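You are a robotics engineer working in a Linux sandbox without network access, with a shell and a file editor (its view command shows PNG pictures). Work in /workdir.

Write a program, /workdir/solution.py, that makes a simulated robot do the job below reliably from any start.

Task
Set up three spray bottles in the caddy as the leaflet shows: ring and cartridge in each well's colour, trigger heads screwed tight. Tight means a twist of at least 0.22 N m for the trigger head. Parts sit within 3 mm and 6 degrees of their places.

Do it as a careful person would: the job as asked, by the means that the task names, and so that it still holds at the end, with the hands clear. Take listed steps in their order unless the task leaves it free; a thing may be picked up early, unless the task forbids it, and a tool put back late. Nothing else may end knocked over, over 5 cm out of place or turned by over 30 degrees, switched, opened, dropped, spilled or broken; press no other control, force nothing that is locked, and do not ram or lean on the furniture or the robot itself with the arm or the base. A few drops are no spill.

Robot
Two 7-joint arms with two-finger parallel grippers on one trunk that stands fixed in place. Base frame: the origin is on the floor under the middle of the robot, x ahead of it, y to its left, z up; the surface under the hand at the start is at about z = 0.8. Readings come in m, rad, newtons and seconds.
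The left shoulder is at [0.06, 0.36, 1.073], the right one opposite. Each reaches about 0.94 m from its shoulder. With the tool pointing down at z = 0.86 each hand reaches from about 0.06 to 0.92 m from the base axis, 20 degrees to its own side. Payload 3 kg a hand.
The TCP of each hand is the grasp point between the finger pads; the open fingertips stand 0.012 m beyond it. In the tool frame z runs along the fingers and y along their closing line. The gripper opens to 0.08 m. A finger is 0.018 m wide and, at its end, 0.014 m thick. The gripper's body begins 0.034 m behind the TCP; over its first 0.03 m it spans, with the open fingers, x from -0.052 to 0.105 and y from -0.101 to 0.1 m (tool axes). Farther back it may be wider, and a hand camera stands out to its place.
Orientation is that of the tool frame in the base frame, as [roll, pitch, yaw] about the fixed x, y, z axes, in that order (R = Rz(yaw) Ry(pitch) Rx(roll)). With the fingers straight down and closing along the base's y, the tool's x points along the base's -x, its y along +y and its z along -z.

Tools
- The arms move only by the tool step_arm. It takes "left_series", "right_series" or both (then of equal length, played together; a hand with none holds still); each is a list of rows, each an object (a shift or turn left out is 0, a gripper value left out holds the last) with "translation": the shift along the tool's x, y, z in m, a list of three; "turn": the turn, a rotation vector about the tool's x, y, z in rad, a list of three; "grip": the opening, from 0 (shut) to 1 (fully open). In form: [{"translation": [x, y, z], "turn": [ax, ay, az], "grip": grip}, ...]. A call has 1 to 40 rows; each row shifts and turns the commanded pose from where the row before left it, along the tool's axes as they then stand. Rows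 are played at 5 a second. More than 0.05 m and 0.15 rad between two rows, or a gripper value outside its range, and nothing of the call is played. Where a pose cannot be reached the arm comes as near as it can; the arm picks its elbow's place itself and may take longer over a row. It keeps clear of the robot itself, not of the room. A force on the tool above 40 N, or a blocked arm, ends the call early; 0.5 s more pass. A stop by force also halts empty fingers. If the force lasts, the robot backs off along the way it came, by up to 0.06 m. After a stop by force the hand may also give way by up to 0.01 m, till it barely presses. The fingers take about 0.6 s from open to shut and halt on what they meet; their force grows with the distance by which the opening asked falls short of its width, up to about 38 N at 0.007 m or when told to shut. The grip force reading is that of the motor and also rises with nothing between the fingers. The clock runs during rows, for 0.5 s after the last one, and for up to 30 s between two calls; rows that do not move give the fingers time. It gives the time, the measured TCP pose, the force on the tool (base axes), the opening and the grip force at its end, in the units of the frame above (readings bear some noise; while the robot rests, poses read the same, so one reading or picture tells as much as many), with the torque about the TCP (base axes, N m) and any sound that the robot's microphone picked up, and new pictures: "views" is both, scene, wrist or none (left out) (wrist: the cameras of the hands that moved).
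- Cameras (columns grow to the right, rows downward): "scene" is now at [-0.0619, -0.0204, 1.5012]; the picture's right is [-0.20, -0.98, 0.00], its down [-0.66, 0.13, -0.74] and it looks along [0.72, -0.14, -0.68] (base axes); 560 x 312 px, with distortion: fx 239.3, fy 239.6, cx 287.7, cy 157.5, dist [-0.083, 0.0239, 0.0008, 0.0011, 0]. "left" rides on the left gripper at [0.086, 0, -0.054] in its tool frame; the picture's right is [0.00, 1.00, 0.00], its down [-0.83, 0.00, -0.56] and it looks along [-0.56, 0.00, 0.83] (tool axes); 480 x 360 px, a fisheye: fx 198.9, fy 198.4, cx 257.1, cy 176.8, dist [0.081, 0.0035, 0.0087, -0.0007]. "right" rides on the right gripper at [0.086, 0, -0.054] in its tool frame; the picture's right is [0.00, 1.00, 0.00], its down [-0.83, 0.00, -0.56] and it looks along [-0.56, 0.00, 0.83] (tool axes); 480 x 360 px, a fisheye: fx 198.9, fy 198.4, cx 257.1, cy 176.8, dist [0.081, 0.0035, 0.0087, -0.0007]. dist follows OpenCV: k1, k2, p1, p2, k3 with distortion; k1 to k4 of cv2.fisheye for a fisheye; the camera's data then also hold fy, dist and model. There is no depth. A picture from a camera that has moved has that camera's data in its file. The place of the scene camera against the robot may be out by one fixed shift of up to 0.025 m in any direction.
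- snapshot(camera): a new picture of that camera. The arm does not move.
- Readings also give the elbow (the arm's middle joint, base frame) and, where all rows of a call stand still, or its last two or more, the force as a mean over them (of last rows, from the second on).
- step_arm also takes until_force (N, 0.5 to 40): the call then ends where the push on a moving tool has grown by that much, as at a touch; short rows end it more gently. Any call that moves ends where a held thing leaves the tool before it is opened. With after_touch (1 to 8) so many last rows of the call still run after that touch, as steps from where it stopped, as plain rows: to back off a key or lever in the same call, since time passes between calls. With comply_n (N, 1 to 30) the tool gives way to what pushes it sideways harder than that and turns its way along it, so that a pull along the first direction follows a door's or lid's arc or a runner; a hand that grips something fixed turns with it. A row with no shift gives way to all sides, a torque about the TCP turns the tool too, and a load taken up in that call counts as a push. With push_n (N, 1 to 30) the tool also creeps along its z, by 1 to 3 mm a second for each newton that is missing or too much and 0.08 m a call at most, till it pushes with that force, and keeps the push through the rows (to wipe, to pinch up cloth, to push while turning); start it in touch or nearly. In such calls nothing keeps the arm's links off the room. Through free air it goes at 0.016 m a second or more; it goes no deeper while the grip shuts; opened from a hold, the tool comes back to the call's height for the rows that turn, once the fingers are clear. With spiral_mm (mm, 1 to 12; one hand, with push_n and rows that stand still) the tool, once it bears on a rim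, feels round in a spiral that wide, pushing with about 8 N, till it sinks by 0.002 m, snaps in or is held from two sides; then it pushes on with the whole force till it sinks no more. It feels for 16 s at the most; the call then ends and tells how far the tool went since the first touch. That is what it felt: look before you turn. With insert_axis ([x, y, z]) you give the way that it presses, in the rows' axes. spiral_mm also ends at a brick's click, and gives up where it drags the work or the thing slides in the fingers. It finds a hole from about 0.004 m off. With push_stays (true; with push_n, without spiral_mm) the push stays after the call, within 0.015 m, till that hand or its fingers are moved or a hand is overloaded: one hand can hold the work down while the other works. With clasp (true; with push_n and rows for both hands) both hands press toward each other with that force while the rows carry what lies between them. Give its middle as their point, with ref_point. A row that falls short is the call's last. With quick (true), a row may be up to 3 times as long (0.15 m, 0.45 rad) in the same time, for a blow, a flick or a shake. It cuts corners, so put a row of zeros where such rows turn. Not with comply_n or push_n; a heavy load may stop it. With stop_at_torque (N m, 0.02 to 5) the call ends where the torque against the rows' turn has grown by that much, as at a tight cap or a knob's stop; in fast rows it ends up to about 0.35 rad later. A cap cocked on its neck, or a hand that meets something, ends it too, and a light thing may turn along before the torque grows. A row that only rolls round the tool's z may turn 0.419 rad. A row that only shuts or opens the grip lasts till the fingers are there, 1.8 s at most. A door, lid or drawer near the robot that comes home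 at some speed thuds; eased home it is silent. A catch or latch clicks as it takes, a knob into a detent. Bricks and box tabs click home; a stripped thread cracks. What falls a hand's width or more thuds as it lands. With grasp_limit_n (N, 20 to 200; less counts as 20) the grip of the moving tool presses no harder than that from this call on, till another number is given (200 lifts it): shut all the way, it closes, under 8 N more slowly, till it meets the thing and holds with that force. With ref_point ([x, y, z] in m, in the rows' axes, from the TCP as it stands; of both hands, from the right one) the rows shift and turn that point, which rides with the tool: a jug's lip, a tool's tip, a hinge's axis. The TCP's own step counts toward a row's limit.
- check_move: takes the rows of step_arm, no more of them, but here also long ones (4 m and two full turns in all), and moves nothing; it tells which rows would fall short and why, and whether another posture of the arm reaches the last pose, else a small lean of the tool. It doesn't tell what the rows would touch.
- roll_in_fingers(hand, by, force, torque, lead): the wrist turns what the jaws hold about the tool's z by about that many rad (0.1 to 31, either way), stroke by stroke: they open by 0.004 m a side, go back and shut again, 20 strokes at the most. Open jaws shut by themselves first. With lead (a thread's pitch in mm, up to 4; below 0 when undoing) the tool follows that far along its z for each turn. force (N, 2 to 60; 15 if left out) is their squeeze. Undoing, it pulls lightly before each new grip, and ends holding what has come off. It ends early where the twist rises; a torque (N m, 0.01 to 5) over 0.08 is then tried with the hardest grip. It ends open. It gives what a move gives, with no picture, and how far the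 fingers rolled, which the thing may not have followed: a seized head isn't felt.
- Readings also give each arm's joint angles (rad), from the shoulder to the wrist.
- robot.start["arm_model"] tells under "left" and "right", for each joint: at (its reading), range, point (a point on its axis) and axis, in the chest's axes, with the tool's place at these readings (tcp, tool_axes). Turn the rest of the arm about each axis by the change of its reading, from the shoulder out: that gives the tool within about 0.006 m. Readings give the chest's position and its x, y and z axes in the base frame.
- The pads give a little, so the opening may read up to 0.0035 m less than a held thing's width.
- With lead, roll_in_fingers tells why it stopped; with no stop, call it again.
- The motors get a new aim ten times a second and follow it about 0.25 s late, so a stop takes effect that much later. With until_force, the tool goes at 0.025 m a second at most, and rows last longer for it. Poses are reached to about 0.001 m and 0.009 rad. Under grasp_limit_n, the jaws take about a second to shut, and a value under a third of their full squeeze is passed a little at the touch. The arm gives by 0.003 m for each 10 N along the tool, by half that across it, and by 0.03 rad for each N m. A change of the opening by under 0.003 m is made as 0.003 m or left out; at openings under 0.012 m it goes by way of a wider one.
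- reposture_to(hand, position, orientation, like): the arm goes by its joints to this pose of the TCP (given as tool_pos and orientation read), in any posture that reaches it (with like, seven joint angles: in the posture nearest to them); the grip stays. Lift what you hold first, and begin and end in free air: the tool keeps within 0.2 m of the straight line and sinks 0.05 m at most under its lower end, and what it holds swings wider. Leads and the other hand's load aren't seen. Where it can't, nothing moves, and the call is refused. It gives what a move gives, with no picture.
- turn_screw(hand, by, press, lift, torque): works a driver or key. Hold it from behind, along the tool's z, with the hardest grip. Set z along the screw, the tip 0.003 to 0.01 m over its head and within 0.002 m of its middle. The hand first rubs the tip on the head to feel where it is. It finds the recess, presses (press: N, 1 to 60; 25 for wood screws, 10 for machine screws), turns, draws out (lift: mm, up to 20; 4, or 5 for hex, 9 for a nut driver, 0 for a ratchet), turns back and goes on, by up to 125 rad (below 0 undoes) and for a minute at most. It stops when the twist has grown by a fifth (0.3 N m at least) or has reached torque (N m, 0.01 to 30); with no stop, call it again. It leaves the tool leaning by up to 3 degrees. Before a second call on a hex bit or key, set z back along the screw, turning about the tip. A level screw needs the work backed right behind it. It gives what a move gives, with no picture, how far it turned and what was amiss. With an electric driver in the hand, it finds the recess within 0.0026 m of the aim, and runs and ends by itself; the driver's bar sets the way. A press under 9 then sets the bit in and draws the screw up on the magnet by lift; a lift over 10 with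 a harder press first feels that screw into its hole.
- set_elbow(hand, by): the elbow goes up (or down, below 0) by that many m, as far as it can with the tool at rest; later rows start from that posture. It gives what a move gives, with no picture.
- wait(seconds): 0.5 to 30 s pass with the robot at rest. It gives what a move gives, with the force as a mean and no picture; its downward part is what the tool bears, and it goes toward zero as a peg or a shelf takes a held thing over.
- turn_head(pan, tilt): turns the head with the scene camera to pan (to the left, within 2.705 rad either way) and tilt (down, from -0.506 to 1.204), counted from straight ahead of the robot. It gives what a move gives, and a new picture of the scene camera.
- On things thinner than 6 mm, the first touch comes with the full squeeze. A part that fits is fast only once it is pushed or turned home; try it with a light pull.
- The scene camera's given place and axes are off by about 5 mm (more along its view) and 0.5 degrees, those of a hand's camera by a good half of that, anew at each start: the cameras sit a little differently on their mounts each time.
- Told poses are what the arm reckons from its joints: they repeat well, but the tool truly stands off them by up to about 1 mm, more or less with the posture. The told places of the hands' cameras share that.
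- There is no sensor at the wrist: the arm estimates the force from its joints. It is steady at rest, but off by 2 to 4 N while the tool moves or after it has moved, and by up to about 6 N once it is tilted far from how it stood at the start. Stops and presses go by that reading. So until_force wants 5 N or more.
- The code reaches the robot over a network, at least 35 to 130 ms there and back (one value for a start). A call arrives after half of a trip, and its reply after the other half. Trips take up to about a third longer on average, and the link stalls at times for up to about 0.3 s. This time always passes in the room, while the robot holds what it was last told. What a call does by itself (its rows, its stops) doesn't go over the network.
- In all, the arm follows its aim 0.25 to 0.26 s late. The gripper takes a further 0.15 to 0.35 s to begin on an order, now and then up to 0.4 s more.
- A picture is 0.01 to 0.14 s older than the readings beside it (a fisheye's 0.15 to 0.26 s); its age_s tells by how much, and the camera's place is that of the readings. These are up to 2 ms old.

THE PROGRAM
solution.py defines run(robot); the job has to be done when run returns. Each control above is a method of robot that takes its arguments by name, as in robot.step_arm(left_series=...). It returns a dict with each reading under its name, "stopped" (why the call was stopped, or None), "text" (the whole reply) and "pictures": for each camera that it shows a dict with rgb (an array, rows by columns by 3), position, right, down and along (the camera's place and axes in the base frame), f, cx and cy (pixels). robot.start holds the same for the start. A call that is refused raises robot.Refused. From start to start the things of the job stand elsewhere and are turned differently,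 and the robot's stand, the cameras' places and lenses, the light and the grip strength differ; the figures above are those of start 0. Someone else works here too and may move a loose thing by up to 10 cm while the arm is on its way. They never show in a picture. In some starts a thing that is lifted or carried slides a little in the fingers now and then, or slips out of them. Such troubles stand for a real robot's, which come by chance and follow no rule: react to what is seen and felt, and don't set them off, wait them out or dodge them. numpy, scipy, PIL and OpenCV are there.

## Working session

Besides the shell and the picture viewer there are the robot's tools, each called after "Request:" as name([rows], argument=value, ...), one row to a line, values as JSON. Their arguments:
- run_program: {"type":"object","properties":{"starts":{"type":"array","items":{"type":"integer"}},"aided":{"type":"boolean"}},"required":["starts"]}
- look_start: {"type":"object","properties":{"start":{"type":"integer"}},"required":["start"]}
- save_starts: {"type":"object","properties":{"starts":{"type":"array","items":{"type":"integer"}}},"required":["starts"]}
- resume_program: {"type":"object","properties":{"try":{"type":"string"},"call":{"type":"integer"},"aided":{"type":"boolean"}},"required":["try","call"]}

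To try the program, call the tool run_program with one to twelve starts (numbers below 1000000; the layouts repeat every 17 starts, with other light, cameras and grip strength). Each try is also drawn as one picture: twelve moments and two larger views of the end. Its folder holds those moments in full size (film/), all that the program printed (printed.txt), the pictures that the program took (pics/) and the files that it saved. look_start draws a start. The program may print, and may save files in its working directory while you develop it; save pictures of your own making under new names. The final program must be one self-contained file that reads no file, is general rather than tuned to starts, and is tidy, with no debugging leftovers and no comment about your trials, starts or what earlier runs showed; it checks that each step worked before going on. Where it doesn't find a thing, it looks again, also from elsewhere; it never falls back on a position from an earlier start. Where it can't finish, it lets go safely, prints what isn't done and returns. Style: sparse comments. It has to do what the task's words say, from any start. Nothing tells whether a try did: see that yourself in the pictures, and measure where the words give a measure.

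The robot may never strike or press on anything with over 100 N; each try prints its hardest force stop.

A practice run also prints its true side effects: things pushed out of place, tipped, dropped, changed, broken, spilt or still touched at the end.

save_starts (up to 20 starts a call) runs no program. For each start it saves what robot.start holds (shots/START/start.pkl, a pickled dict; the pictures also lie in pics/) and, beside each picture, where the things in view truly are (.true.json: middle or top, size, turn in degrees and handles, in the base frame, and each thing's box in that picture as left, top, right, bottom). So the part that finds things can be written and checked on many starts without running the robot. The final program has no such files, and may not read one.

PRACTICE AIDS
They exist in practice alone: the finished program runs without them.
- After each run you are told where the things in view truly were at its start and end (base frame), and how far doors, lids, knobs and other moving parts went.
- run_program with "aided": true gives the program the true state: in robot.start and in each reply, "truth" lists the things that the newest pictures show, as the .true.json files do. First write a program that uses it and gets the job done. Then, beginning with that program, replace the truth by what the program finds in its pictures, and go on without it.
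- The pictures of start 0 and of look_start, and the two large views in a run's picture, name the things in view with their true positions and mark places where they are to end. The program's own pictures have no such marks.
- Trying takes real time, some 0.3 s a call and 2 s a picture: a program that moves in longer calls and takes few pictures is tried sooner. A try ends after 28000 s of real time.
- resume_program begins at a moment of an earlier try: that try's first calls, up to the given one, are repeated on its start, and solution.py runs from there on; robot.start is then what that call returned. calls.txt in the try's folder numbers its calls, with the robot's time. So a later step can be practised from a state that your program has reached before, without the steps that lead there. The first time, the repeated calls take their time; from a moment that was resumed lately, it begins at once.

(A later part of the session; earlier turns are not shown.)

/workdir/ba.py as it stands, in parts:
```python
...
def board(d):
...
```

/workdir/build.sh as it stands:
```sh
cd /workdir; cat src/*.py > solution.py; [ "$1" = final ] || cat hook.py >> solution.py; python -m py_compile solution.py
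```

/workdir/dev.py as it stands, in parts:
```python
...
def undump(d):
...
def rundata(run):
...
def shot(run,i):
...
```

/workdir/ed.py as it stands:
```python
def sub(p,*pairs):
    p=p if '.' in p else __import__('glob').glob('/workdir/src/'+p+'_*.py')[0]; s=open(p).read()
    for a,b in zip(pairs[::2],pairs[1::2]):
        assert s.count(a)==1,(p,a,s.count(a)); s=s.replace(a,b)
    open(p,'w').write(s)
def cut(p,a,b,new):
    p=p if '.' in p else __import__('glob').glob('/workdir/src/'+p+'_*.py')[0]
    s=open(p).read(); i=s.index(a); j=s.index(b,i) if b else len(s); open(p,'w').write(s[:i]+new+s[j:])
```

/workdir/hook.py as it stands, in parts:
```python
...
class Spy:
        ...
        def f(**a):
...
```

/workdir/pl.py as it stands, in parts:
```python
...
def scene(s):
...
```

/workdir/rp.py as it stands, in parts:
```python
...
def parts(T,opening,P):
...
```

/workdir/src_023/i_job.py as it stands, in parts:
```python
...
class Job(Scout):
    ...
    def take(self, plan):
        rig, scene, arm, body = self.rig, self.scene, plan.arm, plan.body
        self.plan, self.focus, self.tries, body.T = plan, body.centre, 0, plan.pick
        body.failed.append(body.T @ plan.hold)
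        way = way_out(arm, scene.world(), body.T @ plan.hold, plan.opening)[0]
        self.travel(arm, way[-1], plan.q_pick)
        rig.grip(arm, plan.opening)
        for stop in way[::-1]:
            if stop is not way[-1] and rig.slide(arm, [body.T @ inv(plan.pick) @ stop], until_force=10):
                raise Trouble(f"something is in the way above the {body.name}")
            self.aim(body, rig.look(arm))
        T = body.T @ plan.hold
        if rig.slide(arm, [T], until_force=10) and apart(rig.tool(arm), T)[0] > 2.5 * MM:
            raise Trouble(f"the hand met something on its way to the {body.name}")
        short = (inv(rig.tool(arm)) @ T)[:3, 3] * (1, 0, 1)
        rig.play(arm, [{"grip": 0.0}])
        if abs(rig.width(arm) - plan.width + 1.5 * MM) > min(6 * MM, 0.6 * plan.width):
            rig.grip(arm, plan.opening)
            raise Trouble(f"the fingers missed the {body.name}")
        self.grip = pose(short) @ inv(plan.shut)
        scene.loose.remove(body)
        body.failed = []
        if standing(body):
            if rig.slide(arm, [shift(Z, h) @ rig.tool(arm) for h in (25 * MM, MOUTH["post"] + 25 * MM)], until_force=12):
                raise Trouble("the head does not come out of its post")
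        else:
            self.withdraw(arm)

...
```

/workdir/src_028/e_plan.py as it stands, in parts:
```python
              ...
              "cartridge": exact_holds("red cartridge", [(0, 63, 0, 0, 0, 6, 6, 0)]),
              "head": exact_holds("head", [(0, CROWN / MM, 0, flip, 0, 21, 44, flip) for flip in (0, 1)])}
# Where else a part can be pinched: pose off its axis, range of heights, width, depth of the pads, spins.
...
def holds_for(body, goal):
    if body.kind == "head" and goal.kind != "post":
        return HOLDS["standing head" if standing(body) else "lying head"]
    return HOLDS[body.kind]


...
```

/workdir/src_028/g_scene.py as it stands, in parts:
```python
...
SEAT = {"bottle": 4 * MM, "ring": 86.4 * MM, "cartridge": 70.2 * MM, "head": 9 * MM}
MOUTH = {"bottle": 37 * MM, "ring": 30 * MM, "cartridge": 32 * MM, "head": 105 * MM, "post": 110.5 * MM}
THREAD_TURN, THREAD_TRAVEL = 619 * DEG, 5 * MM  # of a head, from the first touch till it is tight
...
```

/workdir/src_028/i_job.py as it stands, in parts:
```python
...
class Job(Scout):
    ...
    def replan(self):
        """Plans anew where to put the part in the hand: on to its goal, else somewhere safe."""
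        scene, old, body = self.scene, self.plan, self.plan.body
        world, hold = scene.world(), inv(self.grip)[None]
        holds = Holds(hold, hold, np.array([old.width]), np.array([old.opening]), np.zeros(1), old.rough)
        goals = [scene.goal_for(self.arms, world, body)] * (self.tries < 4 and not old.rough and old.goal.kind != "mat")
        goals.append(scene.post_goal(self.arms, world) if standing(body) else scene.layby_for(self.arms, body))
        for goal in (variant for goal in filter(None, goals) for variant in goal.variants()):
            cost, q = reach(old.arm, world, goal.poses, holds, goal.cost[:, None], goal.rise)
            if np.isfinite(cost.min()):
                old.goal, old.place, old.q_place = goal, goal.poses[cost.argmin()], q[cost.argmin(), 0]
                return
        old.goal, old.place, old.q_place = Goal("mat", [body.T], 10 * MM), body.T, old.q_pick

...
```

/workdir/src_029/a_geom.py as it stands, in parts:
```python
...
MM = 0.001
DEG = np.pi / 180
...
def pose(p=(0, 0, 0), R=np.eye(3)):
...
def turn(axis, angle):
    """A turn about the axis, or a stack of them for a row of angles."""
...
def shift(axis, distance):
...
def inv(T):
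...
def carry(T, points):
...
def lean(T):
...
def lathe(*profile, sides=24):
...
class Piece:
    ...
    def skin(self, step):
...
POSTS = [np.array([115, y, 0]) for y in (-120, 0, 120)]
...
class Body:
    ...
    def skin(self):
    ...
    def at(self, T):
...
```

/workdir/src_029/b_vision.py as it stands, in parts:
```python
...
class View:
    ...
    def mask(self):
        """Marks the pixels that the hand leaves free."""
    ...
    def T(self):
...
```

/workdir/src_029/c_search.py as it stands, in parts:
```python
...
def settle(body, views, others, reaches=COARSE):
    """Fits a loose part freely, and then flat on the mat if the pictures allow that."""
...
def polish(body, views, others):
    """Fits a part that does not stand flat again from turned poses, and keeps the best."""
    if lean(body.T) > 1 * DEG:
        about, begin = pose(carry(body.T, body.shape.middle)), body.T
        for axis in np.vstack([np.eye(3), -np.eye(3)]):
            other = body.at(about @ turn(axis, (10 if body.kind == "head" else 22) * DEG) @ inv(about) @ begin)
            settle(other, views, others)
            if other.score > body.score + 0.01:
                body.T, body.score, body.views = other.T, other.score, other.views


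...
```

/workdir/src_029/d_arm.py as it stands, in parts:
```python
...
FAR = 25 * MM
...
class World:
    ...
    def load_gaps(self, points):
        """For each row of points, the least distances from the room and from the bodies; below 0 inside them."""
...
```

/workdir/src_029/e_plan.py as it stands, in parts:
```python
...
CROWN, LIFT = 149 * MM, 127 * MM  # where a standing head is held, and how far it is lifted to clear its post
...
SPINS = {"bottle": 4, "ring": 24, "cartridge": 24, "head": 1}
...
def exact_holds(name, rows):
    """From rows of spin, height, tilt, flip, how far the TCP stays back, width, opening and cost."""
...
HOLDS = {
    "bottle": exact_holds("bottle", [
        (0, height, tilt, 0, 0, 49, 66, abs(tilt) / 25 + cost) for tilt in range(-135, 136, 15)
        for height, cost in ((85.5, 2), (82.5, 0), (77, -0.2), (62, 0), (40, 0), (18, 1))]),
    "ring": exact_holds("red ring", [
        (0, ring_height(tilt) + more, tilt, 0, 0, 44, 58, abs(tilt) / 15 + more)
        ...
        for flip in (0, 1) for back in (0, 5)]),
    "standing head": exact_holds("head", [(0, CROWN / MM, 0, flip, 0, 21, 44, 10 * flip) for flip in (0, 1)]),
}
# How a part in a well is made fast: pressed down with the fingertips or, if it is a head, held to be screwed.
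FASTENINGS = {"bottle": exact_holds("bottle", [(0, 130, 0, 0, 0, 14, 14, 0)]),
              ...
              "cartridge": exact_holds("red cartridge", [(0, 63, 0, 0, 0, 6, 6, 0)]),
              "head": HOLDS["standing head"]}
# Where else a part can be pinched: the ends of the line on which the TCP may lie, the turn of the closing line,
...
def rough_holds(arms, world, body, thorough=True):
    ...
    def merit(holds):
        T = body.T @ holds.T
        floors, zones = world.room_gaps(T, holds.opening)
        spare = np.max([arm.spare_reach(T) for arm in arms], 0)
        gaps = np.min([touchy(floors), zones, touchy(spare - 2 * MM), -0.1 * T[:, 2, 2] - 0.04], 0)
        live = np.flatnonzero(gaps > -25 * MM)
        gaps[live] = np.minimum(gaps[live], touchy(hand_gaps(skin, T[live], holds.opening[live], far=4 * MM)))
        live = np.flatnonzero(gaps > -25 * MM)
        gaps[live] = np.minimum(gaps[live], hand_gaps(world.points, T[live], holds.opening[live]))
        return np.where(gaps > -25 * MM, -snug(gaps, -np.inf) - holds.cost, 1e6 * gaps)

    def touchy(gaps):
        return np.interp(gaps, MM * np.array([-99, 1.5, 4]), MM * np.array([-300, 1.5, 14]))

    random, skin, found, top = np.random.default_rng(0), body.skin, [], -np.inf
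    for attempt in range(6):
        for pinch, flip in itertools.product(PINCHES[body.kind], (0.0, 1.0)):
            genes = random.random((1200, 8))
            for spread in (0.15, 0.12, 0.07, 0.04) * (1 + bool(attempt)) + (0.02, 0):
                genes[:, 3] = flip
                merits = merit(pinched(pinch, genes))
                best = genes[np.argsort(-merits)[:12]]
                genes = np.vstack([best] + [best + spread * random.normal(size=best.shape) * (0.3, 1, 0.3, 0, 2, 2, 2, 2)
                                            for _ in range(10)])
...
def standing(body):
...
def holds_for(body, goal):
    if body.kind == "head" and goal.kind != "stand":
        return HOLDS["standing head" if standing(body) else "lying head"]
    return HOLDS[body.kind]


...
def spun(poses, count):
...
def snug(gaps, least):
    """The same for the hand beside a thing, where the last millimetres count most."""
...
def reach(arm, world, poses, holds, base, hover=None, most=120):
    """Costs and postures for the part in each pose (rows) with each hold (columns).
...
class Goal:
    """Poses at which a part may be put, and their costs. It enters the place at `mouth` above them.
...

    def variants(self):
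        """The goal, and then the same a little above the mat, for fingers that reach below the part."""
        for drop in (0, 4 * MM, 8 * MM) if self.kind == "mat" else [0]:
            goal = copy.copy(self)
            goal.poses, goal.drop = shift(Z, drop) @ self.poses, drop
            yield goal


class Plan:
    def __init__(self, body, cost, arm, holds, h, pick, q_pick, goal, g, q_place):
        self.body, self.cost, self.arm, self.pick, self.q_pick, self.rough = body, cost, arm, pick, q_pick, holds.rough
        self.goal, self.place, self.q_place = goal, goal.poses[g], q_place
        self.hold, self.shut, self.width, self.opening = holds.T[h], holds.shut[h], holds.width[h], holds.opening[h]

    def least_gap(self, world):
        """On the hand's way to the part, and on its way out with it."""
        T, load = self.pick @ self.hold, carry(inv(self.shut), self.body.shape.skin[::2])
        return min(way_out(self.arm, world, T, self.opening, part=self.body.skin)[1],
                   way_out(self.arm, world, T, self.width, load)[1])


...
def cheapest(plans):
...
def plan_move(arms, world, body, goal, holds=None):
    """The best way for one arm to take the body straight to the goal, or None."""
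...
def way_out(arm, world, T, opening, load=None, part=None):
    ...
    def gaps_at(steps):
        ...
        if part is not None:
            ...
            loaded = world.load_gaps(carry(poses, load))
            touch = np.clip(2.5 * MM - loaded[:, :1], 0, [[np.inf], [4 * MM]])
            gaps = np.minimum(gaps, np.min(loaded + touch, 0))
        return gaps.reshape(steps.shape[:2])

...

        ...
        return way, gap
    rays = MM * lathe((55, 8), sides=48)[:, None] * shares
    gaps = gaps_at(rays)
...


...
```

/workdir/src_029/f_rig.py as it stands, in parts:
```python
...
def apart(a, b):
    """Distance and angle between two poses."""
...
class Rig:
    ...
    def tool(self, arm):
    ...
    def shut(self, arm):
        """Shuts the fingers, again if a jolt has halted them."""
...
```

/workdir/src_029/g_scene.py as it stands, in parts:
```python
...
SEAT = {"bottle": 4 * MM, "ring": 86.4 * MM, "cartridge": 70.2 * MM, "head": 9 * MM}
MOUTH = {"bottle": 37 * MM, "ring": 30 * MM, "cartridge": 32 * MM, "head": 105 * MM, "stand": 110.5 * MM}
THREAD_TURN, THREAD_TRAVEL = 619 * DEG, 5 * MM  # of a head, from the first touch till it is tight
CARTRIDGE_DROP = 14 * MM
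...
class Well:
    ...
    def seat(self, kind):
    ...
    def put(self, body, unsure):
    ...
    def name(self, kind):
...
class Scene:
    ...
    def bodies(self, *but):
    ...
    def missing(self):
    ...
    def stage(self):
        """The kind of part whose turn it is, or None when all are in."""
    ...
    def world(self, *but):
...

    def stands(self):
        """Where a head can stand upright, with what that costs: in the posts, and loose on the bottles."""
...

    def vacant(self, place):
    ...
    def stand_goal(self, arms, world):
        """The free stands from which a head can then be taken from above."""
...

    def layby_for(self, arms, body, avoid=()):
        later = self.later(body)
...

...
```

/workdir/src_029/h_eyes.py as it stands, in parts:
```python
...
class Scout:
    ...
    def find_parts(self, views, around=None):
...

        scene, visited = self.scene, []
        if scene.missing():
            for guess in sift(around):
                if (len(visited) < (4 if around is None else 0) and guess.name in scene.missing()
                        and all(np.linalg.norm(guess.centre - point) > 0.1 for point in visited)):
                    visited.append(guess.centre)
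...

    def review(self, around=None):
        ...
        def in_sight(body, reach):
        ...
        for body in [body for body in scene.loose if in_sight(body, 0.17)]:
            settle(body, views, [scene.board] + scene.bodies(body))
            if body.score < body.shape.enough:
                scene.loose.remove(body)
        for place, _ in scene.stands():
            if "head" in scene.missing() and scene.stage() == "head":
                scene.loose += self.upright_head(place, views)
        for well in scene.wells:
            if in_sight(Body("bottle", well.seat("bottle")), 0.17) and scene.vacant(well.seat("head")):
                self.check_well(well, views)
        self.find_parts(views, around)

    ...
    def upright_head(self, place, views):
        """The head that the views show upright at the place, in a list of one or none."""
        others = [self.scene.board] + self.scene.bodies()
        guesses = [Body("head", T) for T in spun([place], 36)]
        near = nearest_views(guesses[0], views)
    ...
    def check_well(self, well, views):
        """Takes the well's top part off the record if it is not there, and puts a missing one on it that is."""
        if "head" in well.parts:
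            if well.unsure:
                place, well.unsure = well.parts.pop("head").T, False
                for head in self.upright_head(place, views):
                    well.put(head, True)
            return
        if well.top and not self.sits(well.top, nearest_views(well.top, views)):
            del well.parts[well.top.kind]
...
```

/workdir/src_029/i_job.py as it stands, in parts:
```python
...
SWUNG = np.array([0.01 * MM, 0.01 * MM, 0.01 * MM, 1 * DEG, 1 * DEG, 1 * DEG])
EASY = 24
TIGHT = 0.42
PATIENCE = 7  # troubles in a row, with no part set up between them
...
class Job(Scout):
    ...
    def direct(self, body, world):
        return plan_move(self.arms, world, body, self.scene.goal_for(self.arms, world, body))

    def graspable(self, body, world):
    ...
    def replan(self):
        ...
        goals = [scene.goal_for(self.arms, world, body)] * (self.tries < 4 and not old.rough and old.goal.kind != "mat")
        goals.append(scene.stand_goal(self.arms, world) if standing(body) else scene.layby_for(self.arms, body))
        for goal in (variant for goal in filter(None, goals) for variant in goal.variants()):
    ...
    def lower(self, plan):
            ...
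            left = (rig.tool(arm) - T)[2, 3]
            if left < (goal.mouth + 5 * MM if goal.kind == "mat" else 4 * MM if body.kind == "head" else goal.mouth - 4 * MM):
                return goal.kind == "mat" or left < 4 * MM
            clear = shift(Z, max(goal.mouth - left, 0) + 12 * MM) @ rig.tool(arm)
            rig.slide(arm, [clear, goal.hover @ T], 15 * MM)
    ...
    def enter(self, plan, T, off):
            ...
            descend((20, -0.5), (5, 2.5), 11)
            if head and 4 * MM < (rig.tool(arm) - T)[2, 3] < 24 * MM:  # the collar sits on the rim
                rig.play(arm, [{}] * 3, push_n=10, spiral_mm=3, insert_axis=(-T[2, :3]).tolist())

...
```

```bash
cd /workdir; export OMP_NUM_THREADS=1; python - <<'E'
from ed import *
cut('g','    def stands(self):','    def layby_for(','''    def free_posts(self):
        """The poses of a head in each of the posts that hold none."""
        poses = [self.board.T @ pose(post * MM + 4 * MM * Z) for post in POSTS]
        return [T for T in poses if all(apart(T, body.T)[0] > 30 * MM for body in filter(standing, self.loose))]

    def post_goal(self, arms, world):
        """The free posts from which a head can then be taken from above, or None."""
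        poses, holds = spun(self.free_posts(), 24), HOLDS["standing head"]
        cost = np.min([reach(arm, world, poses, holds, holds.cost, shift(Z, LIFT), 240)[0].min(1) for arm in arms], 0)
        return Goal("post", poses, MOUTH["post"], cost, -40 * MM * self.board.T[:3, 0]) if cost.min() < np.inf else None

    def goal_for(self, arms, world, body):
        """Where the body has to go next. A lying head is stood in a post first, so that it ends facing the labels."""
        wells = [well for well in self.wells if well.name(body.kind) == body.name and body.kind not in well.parts]
        if body.kind != "head":
            poses = [well.seat(body.kind) @ shift(Z, CARTRIDGE_DROP * (body.kind == "cartridge")) for well in wells]
            return Goal("well", spun(poses, SPINS[body.kind]), MOUTH[body.kind])
        poses = [well.seat("head") @ shift(Z, THREAD_TRAVEL) @ turn(Z, THREAD_TURN) for well in wells]
        middle_first, beside = [0.02 * abs(well.place[1]) for well in wells], 50 * MM * self.board.T[:3, 0]
        if standing(body):
            return Goal("well", poses, MOUTH["head"], middle_first, beside)
        return self.post_goal(arms, world) or Goal("well", spun(poses, 24), MOUTH["head"], np.repeat(middle_first, 24), beside)

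''')
sub('g','"stand": 110.5','"post": 110.5')
sub('e','goal.kind != "stand"','goal.kind != "post"' )
sub('e','''    "standing head": exact_holds("head", [(0, CROWN / MM, 0, flip, 0, 21, 44, 10 * flip) for flip in (0, 1)]),
''','''    "standing head": exact_holds("head", [
        (0, CROWN / MM, tilt, flip, 0, 21, 44, 10 * flip + abs(tilt)) for flip in (0, 1) for tilt in (0, -13, 13)]),
''','''              "head": HOLDS["standing head"]}''','''              "head": exact_holds("head", [(0, CROWN / MM, 0, flip, 0, 21, 44, flip) for flip in (0, 1)])}''')
sub('e','''    if body.kind == "head" and goal.kind != "post":
        return HOLDS["standing head" if standing(body) else "lying head"]
    return HOLDS[body.kind]
''','''    if standing(body):
        return HOLDS["standing head"]
    return HOLDS["lying head" if body.kind == "head" and goal.kind == "mat" else body.kind]
''')
sub('i','scene.stand_goal(self.arms, world)','scene.post_goal(self.arms, world)')
sub('h','''        for place, _ in scene.stands():
            if "head" in scene.missing() and scene.stage() == "head":
                scene.loose += self.upright_head(place, views)
        for well in scene.wells:
            if in_sight(Body("bottle", well.seat("bottle")), 0.17) and scene.vacant(well.seat("head")):
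                self.check_well(well, views)
''','''        for well in scene.wells:
            if in_sight(Body("bottle", well.seat("bottle")), 0.17):
                self.check_well(well, views)
''','''            settle(body, views, [scene.board] + scene.bodies(body))
            if body.score < body.shape.enough:
''','''            settle(body, views, [scene.board] + scene.bodies(body))
            polish(body, views, [scene.board] + scene.bodies(body))
            if body.score < body.shape.enough:
''','''        scene, visited = self.scene, []
        if scene.missing():
''','''        scene, visited = self.scene, []
        for place in scene.free_posts():
            scene.loose += self.upright_head(place, views) if scene.stage() == "head" else []
        if scene.missing():
''','''        """The head that the views show upright at the place, in a list of one or none."""
        others = [self.scene.board] + self.scene.bodies()
''','''        """A missing head that the views show upright at the place, in a list of one or none."""
        if "head" not in self.scene.missing():
            return []
        others = [self.scene.board] + self.scene.bodies()
''','''        if "head" in well.parts:
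            if well.unsure:
                place, well.unsure = well.parts.pop("head").T, False
                for head in self.upright_head(place, views):
                    well.put(head, True)
            return
        if well.top and''','''        if "head" in well.parts and well.unsure:
            del well.parts["head"]
            well.unsure = False
        if self.scene.stage() == "head" and "head" not in well.parts:
            for head in self.upright_head(shift(Z, THREAD_TRAVEL) @ well.seat("head"), views):
                well.put(head, True)
        if "head" in well.parts:
            return
        if well.top and''')
sub('c','''    if lean(body.T) > 1 * DEG:
        about, begin = pose(carry(body.T, body.shape.middle)), body.T
        for axis in np.vstack([np.eye(3), -np.eye(3)]):
            other = body.at(about @ turn(axis, (10 if body.kind == "head" else 22) * DEG) @ inv(about) @ begin)
            settle(other, views, others)
            if other.score > body.score + 0.01:
                body.T, body.score, body.views = other.T, other.score, other.views
''','''    def attempt(poses):
        for other in map(body.at, poses):
            settle(other, views, others)
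            if other.score > body.score + 0.01:
                body.T, body.score, body.views = other.T, other.score, other.views

    if body.kind == "head":
        attempt(body.T @ turn(Z, DEG * np.array([180, 150, 210])))
    if lean(body.T) > 1 * DEG:
        about, angle = pose(carry(body.T, body.shape.middle)), (10 if body.kind == "head" else 22) * DEG
        attempt([about @ turn(axis, angle) @ inv(about) @ body.T for axis in np.vstack([np.eye(3), -np.eye(3)])])
''')
# never lift a head from a neck
sub('i','''            if left < (goal.mouth + 5 * MM if goal.kind == "mat" else 4 * MM if body.kind == "head" else goal.mouth - 4 * MM):
                return goal.kind == "mat" or left < 4 * MM
''','''            if goal.kind == "mat" and left < goal.mouth + 5 * MM or body.kind == "head" and left < COLLAR_ON:
                return True
            if body.kind != "head" and left < goal.mouth - 4 * MM:
                return left < 4 * MM
''','''            if head and 4 * MM < (rig.tool(arm) - T)[2, 3] < 24 * MM:  # the collar sits on the rim
''','''            if head and plan.goal.kind == "well" and 4 * MM < (rig.tool(arm) - T)[2, 3] < COLLAR_ON:
''','''EASY = 24
''','''COLLAR_ON = 24 * MM  # above its seat; from there on the thread may catch, and a head would lift its bottle
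EASY = 24
''')
sub('e','''            touch = np.clip(2.5 * MM - loaded[:, :1], 0, [[np.inf], [4 * MM]])
            gaps = np.minimum(gaps, np.min(loaded + touch, 0))
''','''            gone = np.linalg.norm(steps.reshape(-1, 3), axis=1)
            touch = np.clip(2.5 * MM - loaded[:, :1], 0, [0 * gone + FAR, np.interp(gone, (0, 0.07), (4 * MM, 1 * MM))])
            gaps = np.minimum(gaps, np.min(loaded + touch, 0))
''','''lathe((55, 8), sides=48)''','''lathe((55, 8), (55, 30), sides=40)''')
sub('e','''        return np.where(gaps > -25 * MM, -snug(gaps, -np.inf) - holds.cost, 1e6 * gaps)
''','''        live, pressed = np.flatnonzero(gaps > -25 * MM), np.zeros(len(T))
        if len(live):  # the closing jaws may draw the body against something
            pressed[live] = touching - world.load_gaps(carry(T[live] @ inv(holds.shut[live]), outline))[1]
        return np.where(gaps > -25 * MM, -snug(gaps, -np.inf) - holds.cost - 4 * np.maximum(pressed / MM, 0), 1e6 * gaps)
''','''    random, skin, found, top = np.random.default_rng(0), body.skin, [], -np.inf
''','''    random, skin, outline, found, top = np.random.default_rng(0), body.skin, body.shape.skin[::3], [], -np.inf
    touching = min(world.load_gaps(skin[None])[1, 0], 0)
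''')
E
head -20 src/a_geom.py; sh build.sh; python t36.py 4 157 5 2>&1 | head -4 | cut -c1-220;  python t36.py 14 153 -95 2>&1 | head -3 | cut -c1-220
```

```text
"""Sets up three spray bottles in the caddy: bottles, rings, cartridges, then trigger heads."""
import copy
import itertools

import cv2
import numpy as np
from scipy.spatial import ConvexHull, cKDTree
from scipy.spatial.transform import Rotation

MM = 0.001
DEG = np.pi / 180
X, Y, Z = np.eye(3)
COUNTER = 0.800
MAT = COUNTER + 12 * MM
COLOURS = ("red", "green", "blue")
PARTS = ("bottle", "ring", "cartridge", "head")
CHANNEL = {"red": 0, "green": 1, "blue": 2, "white": 3, "dark": 4}


# ---------------------------------------------------------------- poses
search 32.71417999267578
w59 o78 h131 c32/3.3 floor2.8 zone28 gap0.5 spare41 z[ 0.19 -0.08 -0.98] x[-0.07 -1.    0.07] in0.5 out-0.9 [[-39, 39, 30], [-39, 39, 62]] boom 0.5@[ 41 -15 -77] p 4.6s
w4 o21 h36 cinf/6.2 floor4.1 zone-2 gap-1.6 spare4 z[ 0.36  0.54 -0.76] x[ 0.92 -0.09  0.38] in-1.8 out-3.3 [[0, -55, 30], [0, -55, 142]] plug -1.6@[-49 -14 -62]  4.9s
w4 o15 h45 cinf/6.0 floor8.4 zone7 gap-2.6 spare3 z[ 0.29  0.53 -0.8 ] x[-0.95  0.07 -0.3 ] in-3.0 out-4.0 [[9, -54, 30], [9, -54, 70]] boom -2.6@[ 49  11 -75]  5.9s
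search 3.5368716716766357
w36 o44 h103 c4/1.6 floor9.6 zone10 gap8.8 spare58 z[-0.24 -0.1  -0.97] x[ 0.96 -0.17 -0.22] in5.6 out2.5 [[-10, 10, 55], [-10, 10, 119]] plug 8.8@[-62  16 -44] w 4.4s
w4 o12 h73 c5/1.9 floor2.5 zone21 gap6.5 spare66 z[-0.32 -0.17 -0.93] x[-0.94  0.19  0.29] in5.5 out2.5 [[0, 35, 55], [0, 35, 63]] finger 6.5@[ 13 -12  17] 4.0s
```

```bash
cd /workdir; export OMP_NUM_THREADS=1; python - <<'E'
from ed import *
sub('a','import itertools\n','import itertools\nimport warnings\n','MM = 0.001\n','warnings.filterwarnings("ignore", "Gimbal lock")\n\nMM = 0.001\n')
E
sh build.sh; cat > t38.py <<'E'
from dev import *
for run in sys.argv[1:]:
    ST,SH=rundata(run); sc=undump(ST[0]); n=[i for i,s in enumerate(SH) if s['call']<=ST[0]['call'] and i>0]
    V=[shot(run,i) for i in n]
    for v in V: v.mount=ST[0]['mounts'][v.hand=='left']; v.mask()
    o=[]
    for b in [b for b in sc.loose if b.kind=='head']:
        oth=[sc.board]+sc.bodies(b); settle(b,V,oth); f=b.at(b.T@turn(Z,np.pi)); settle(f,V,oth); s0=b.score; T0=b.T; t=time.time(); polish(b,V,oth)
        o.append(f'{s0:.2f}/{f.score:.2f}>{b.score:.2f}({apart(T0,b.T)[1]/DEG:.0f}d {time.time()-t:.1f}s)')
    print(run,*o)
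E
python t38.py 029_start3 029_start17 029_start21 029_start28 029_start31 029_start1 029_start2 029_start9; grep -n "stand" mock.py | cut -c1-200
```

```text
029_start3 0.79/0.63>0.79(0d 4.9s) 0.76/0.57>0.76(0d 3.8s) 0.64/0.69>0.82(165d 4.1s)
029_start17 0.83/0.71>0.83(0d 4.5s) 0.79/0.70>0.79(0d 4.3s) 0.72/0.55>0.72(0d 4.7s)
029_start21 0.78/0.66>0.78(0d 3.9s) 0.74/0.45>0.74(0d 4.5s) 0.72/0.53>0.72(0d 4.7s)
029_start28 0.81/0.67>0.81(0d 4.0s) 0.77/0.60>0.77(0d 4.7s) 0.75/0.66>0.75(0d 4.0s)
029_start31 0.84/0.67>0.84(0d 3.8s) 0.83/0.64>0.83(0d 4.2s) 0.79/0.63>0.79(0d 3.6s)
029_start1 0.83/0.70>0.83(0d 4.0s) 0.82/0.66>0.82(0d 4.2s) 0.78/0.60>0.78(0d 3.6s)
029_start2 0.82/0.57>0.82(0d 4.4s) 0.76/0.61>0.76(0d 4.0s) 0.75/0.55>0.76(0d 4.7s)
029_start9 0.80/0.66>0.80(0d 4.5s) 0.73/0.62>0.73(0d 4.1s) 0.71/0.60>0.71(0d 4.3s)
37:        if p.goal.kind!='well' or p.cost>12: self.o+=f' {p.body.name[0]}{p.body.kind[0].upper()}{rel(p.body.centre)}>{p.goal.kind[0]}{rel(p.place[:3,3]) if p.goal.kind=="mat" else "" if p.goal.kind
```

```bash
cd /workdir; export OMP_NUM_THREADS=1; sed -n 37p mock.py | cut -c200-420; (python mock.py 4 > m4.txt 2>&1 &) ; python mock.py 0 11 > m14.txt 2>&1;  tail -n 12 m4.txt m14.txt | cut -c1-700
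```

```text
"well" else "PN"[bool((p.place-self.scene.board.T)[0,3]<.05)]}{p.arm.side[0]}{"R%d"%(p.width*1000) if p.rough else ""} c{p.cost:.0f}'+(f'g{g*1000:.1f};' if not standing(p.body) and (g:=p.least_gap(self.scene.world(p.body)
==> m4.txt <==
== 4 calls 322 short 0.0  177s (143)  hH(156,4)>m(125,-308)rR59 c72g-0.9; bB(154,189)>m(-110,229)lR27 c3g3.7; hH(49,-294)>pPr c17g4.0; hH(102,-116)>wr c14; hH(-4,371)>m(7,376)lR4 c23g4.8; hH(-19,304)>pPr c18g3.7; hH(102,-116)>wr c16; hH(-114,-14)>m(-14,-325)rR59 c23g2.9; hH(-81,-286)>pPr c17g4.0; hH(102,-116)>wr c16; OK

==> m14.txt <==
== 0 calls 398 short 0.0  116s (78)  hH(100,-56)>m(10,-286)rR59 c29g3.8; hH(-65,-299)>pPr c17g4.0; hH(102,-116)>wr c14; hH(-138,-140)>m(-154,-206)rR4 c21; hH(-104,-265)>pPr c17g4.0; hH(102,-116)>wr c16; hH(152,223)>m(-91,370)l c28; hH(-92,293)>pPr c18g3.9; Trying again: no head is in reach.|Not done: head of the red well.
== 11 calls 334 short 0.0  120s (93)  hH(50,-6)>m(2,-225)rR4 c22; rR(168,-142)>m(-10,-309)rR7 c39g1.6; gC(186,-56)>m(-127,290)rR28 c37g3.6; hH(-64,-263)>pPr c17g4.1; hH(102,-116)>wr c14; hH(94,300)>pPr c20; hH(102,-116)>wr c16; hH(-151,-138)>m(-165,-231)r c25; hH(-89,-245)>pPr c17g4.1; hH(102,-116)>wr c16; OK
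```

```bash
cd /workdir; export OMP_NUM_THREADS=1; python - <<'E'
from ed import *
cut('g','''        poses = [well.seat("head") @ shift(Z, THREAD_TRAVEL)''','    def layby_for(','''        poses = spun([well.seat("head") @ shift(Z, THREAD_TRAVEL) @ turn(Z, THREAD_TURN) for well in wells], 24)
        cost = [0.02 * abs(well.place[1]) + 60 * bool(turned) for well in wells for turned in range(24)]
        goal = Goal("well", poses, MOUTH["head"], cost, 50 * MM * self.board.T[:3, 0])
        return goal if standing(body) else self.post_goal(arms, world) or goal

''')
cut('e','''    def variants(self):''','''class Plan:''','''    def variants(self):
        """The goal, then the same from its other side, or a little above the mat for fingers below the part."""
        yield self
        if self.kind == "well" and self.hover[0, 3]:
            goal = copy.copy(self)
            goal.hover, goal.cost = pose(self.hover[:3, 3] * (-1, -1, 1)), self.cost + 3
            yield goal
        for drop in (4 * MM, 8 * MM) if self.kind == "mat" else ():
            goal = copy.copy(self)
            goal.poses, goal.drop = shift(Z, drop) @ self.poses, drop
            yield goal


''')
sub('i','''        return plan_move(self.arms, world, body, self.scene.goal_for(self.arms, world, body))
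''','''        goals = self.scene.goal_for(self.arms, world, body).variants()
        return cheapest(plan_move(self.arms, world, body, goal) for goal in goals)
''')
E
sed -n '/def replan/,/def deliver/p' src/i_job.py; sh build.sh; (python mock.py 0 > m4.txt 2>&1 &) ; python mock.py 15 > m14.txt 2>&1; sleep 45; tail -n 12 m4.txt m14.txt | cut -c1-700
```

```text
    def replan(self):
        """Plans anew where to put the part in the hand: on to its goal, else somewhere safe."""
        scene, old, body = self.scene, self.plan, self.plan.body
        world, hold = scene.world(), inv(self.grip)[None]
        holds = Holds(hold, hold, np.array([old.width]), np.array([old.opening]), np.zeros(1), old.rough)
        goals = [scene.goal_for(self.arms, world, body)] * (self.tries < 4 and not old.rough and old.goal.kind != "mat")
        goals.append(scene.post_goal(self.arms, world) if standing(body) else scene.layby_for(self.arms, body))
        for goal in (variant for goal in filter(None, goals) for variant in goal.variants()):
            cost, q = reach(old.arm, world, goal.poses, holds, goal.cost[:, None], goal.hover)
            if np.isfinite(cost.min()):
                old.goal, old.place, old.q_place = goal, goal.poses[cost.argmin()], q[cost.argmin(), 0]
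                return
        old.goal, old.place, old.q_place = Goal("mat", [body.T], SAG[body.kind] + 10 * MM), body.T, old.q_pick

    def deliver(self):
==> m4.txt <==
== 0 calls 323 short 0.0  108s (80)  hH(100,-56)>m(10,-286)rR59 c29g3.8; hH(-65,-299)>pPr c17g4.0; hH(102,-116)>wr c14; hH(-138,-140)>m(-154,-206)rR4 c21; hH(-104,-265)>pPr c17g4.0; hH(102,-116)>wr c16; hH(152,223)>m(-91,370)l c28; hH(-92,293)>pPr c18g3.9; hH(102,-116)>wr c19; OK

==> m14.txt <==
== 15 calls 289 short 0.0  108s (78)  hH(146,-23)>m(-133,-106)rR4 c16g2.5; hH(-84,-165)>pPr c4g4.0; hH(65,-154)>pPr c5; hH(148,-122)>m(-114,-166)rR59 c10g4.6; hH(-64,-226)>pPr c4g3.9; OK
```

```bash
cd /workdir; export OMP_NUM_THREADS=1; python - <<'E'
from ed import *
sub('i','''        for goal in (variant for goal in filter(None, goals) for variant in goal.variants()):
            cost, q = reach(old.arm, world, goal.poses, holds, goal.cost[:, None], goal.hover)
            if''','''        for variants in (goal.variants() for goal in goals if goal):
            goal, cost, q = min(((goal, *reach(old.arm, world, goal.poses, holds, goal.cost[:, None], goal.hover))
                                 for goal in variants), key=lambda option: option[1].min())
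            if''')
sub('e','''            goal.poses, goal.drop = shift(Z, drop) @ self.poses, drop
''','''            goal.poses, goal.drop, goal.cost = shift(Z, drop) @ self.poses, drop, self.cost + drop / MM
''')
E
sh build.sh; rm -rf src_032; cp -r src src_032
```

```text
(no output)
```

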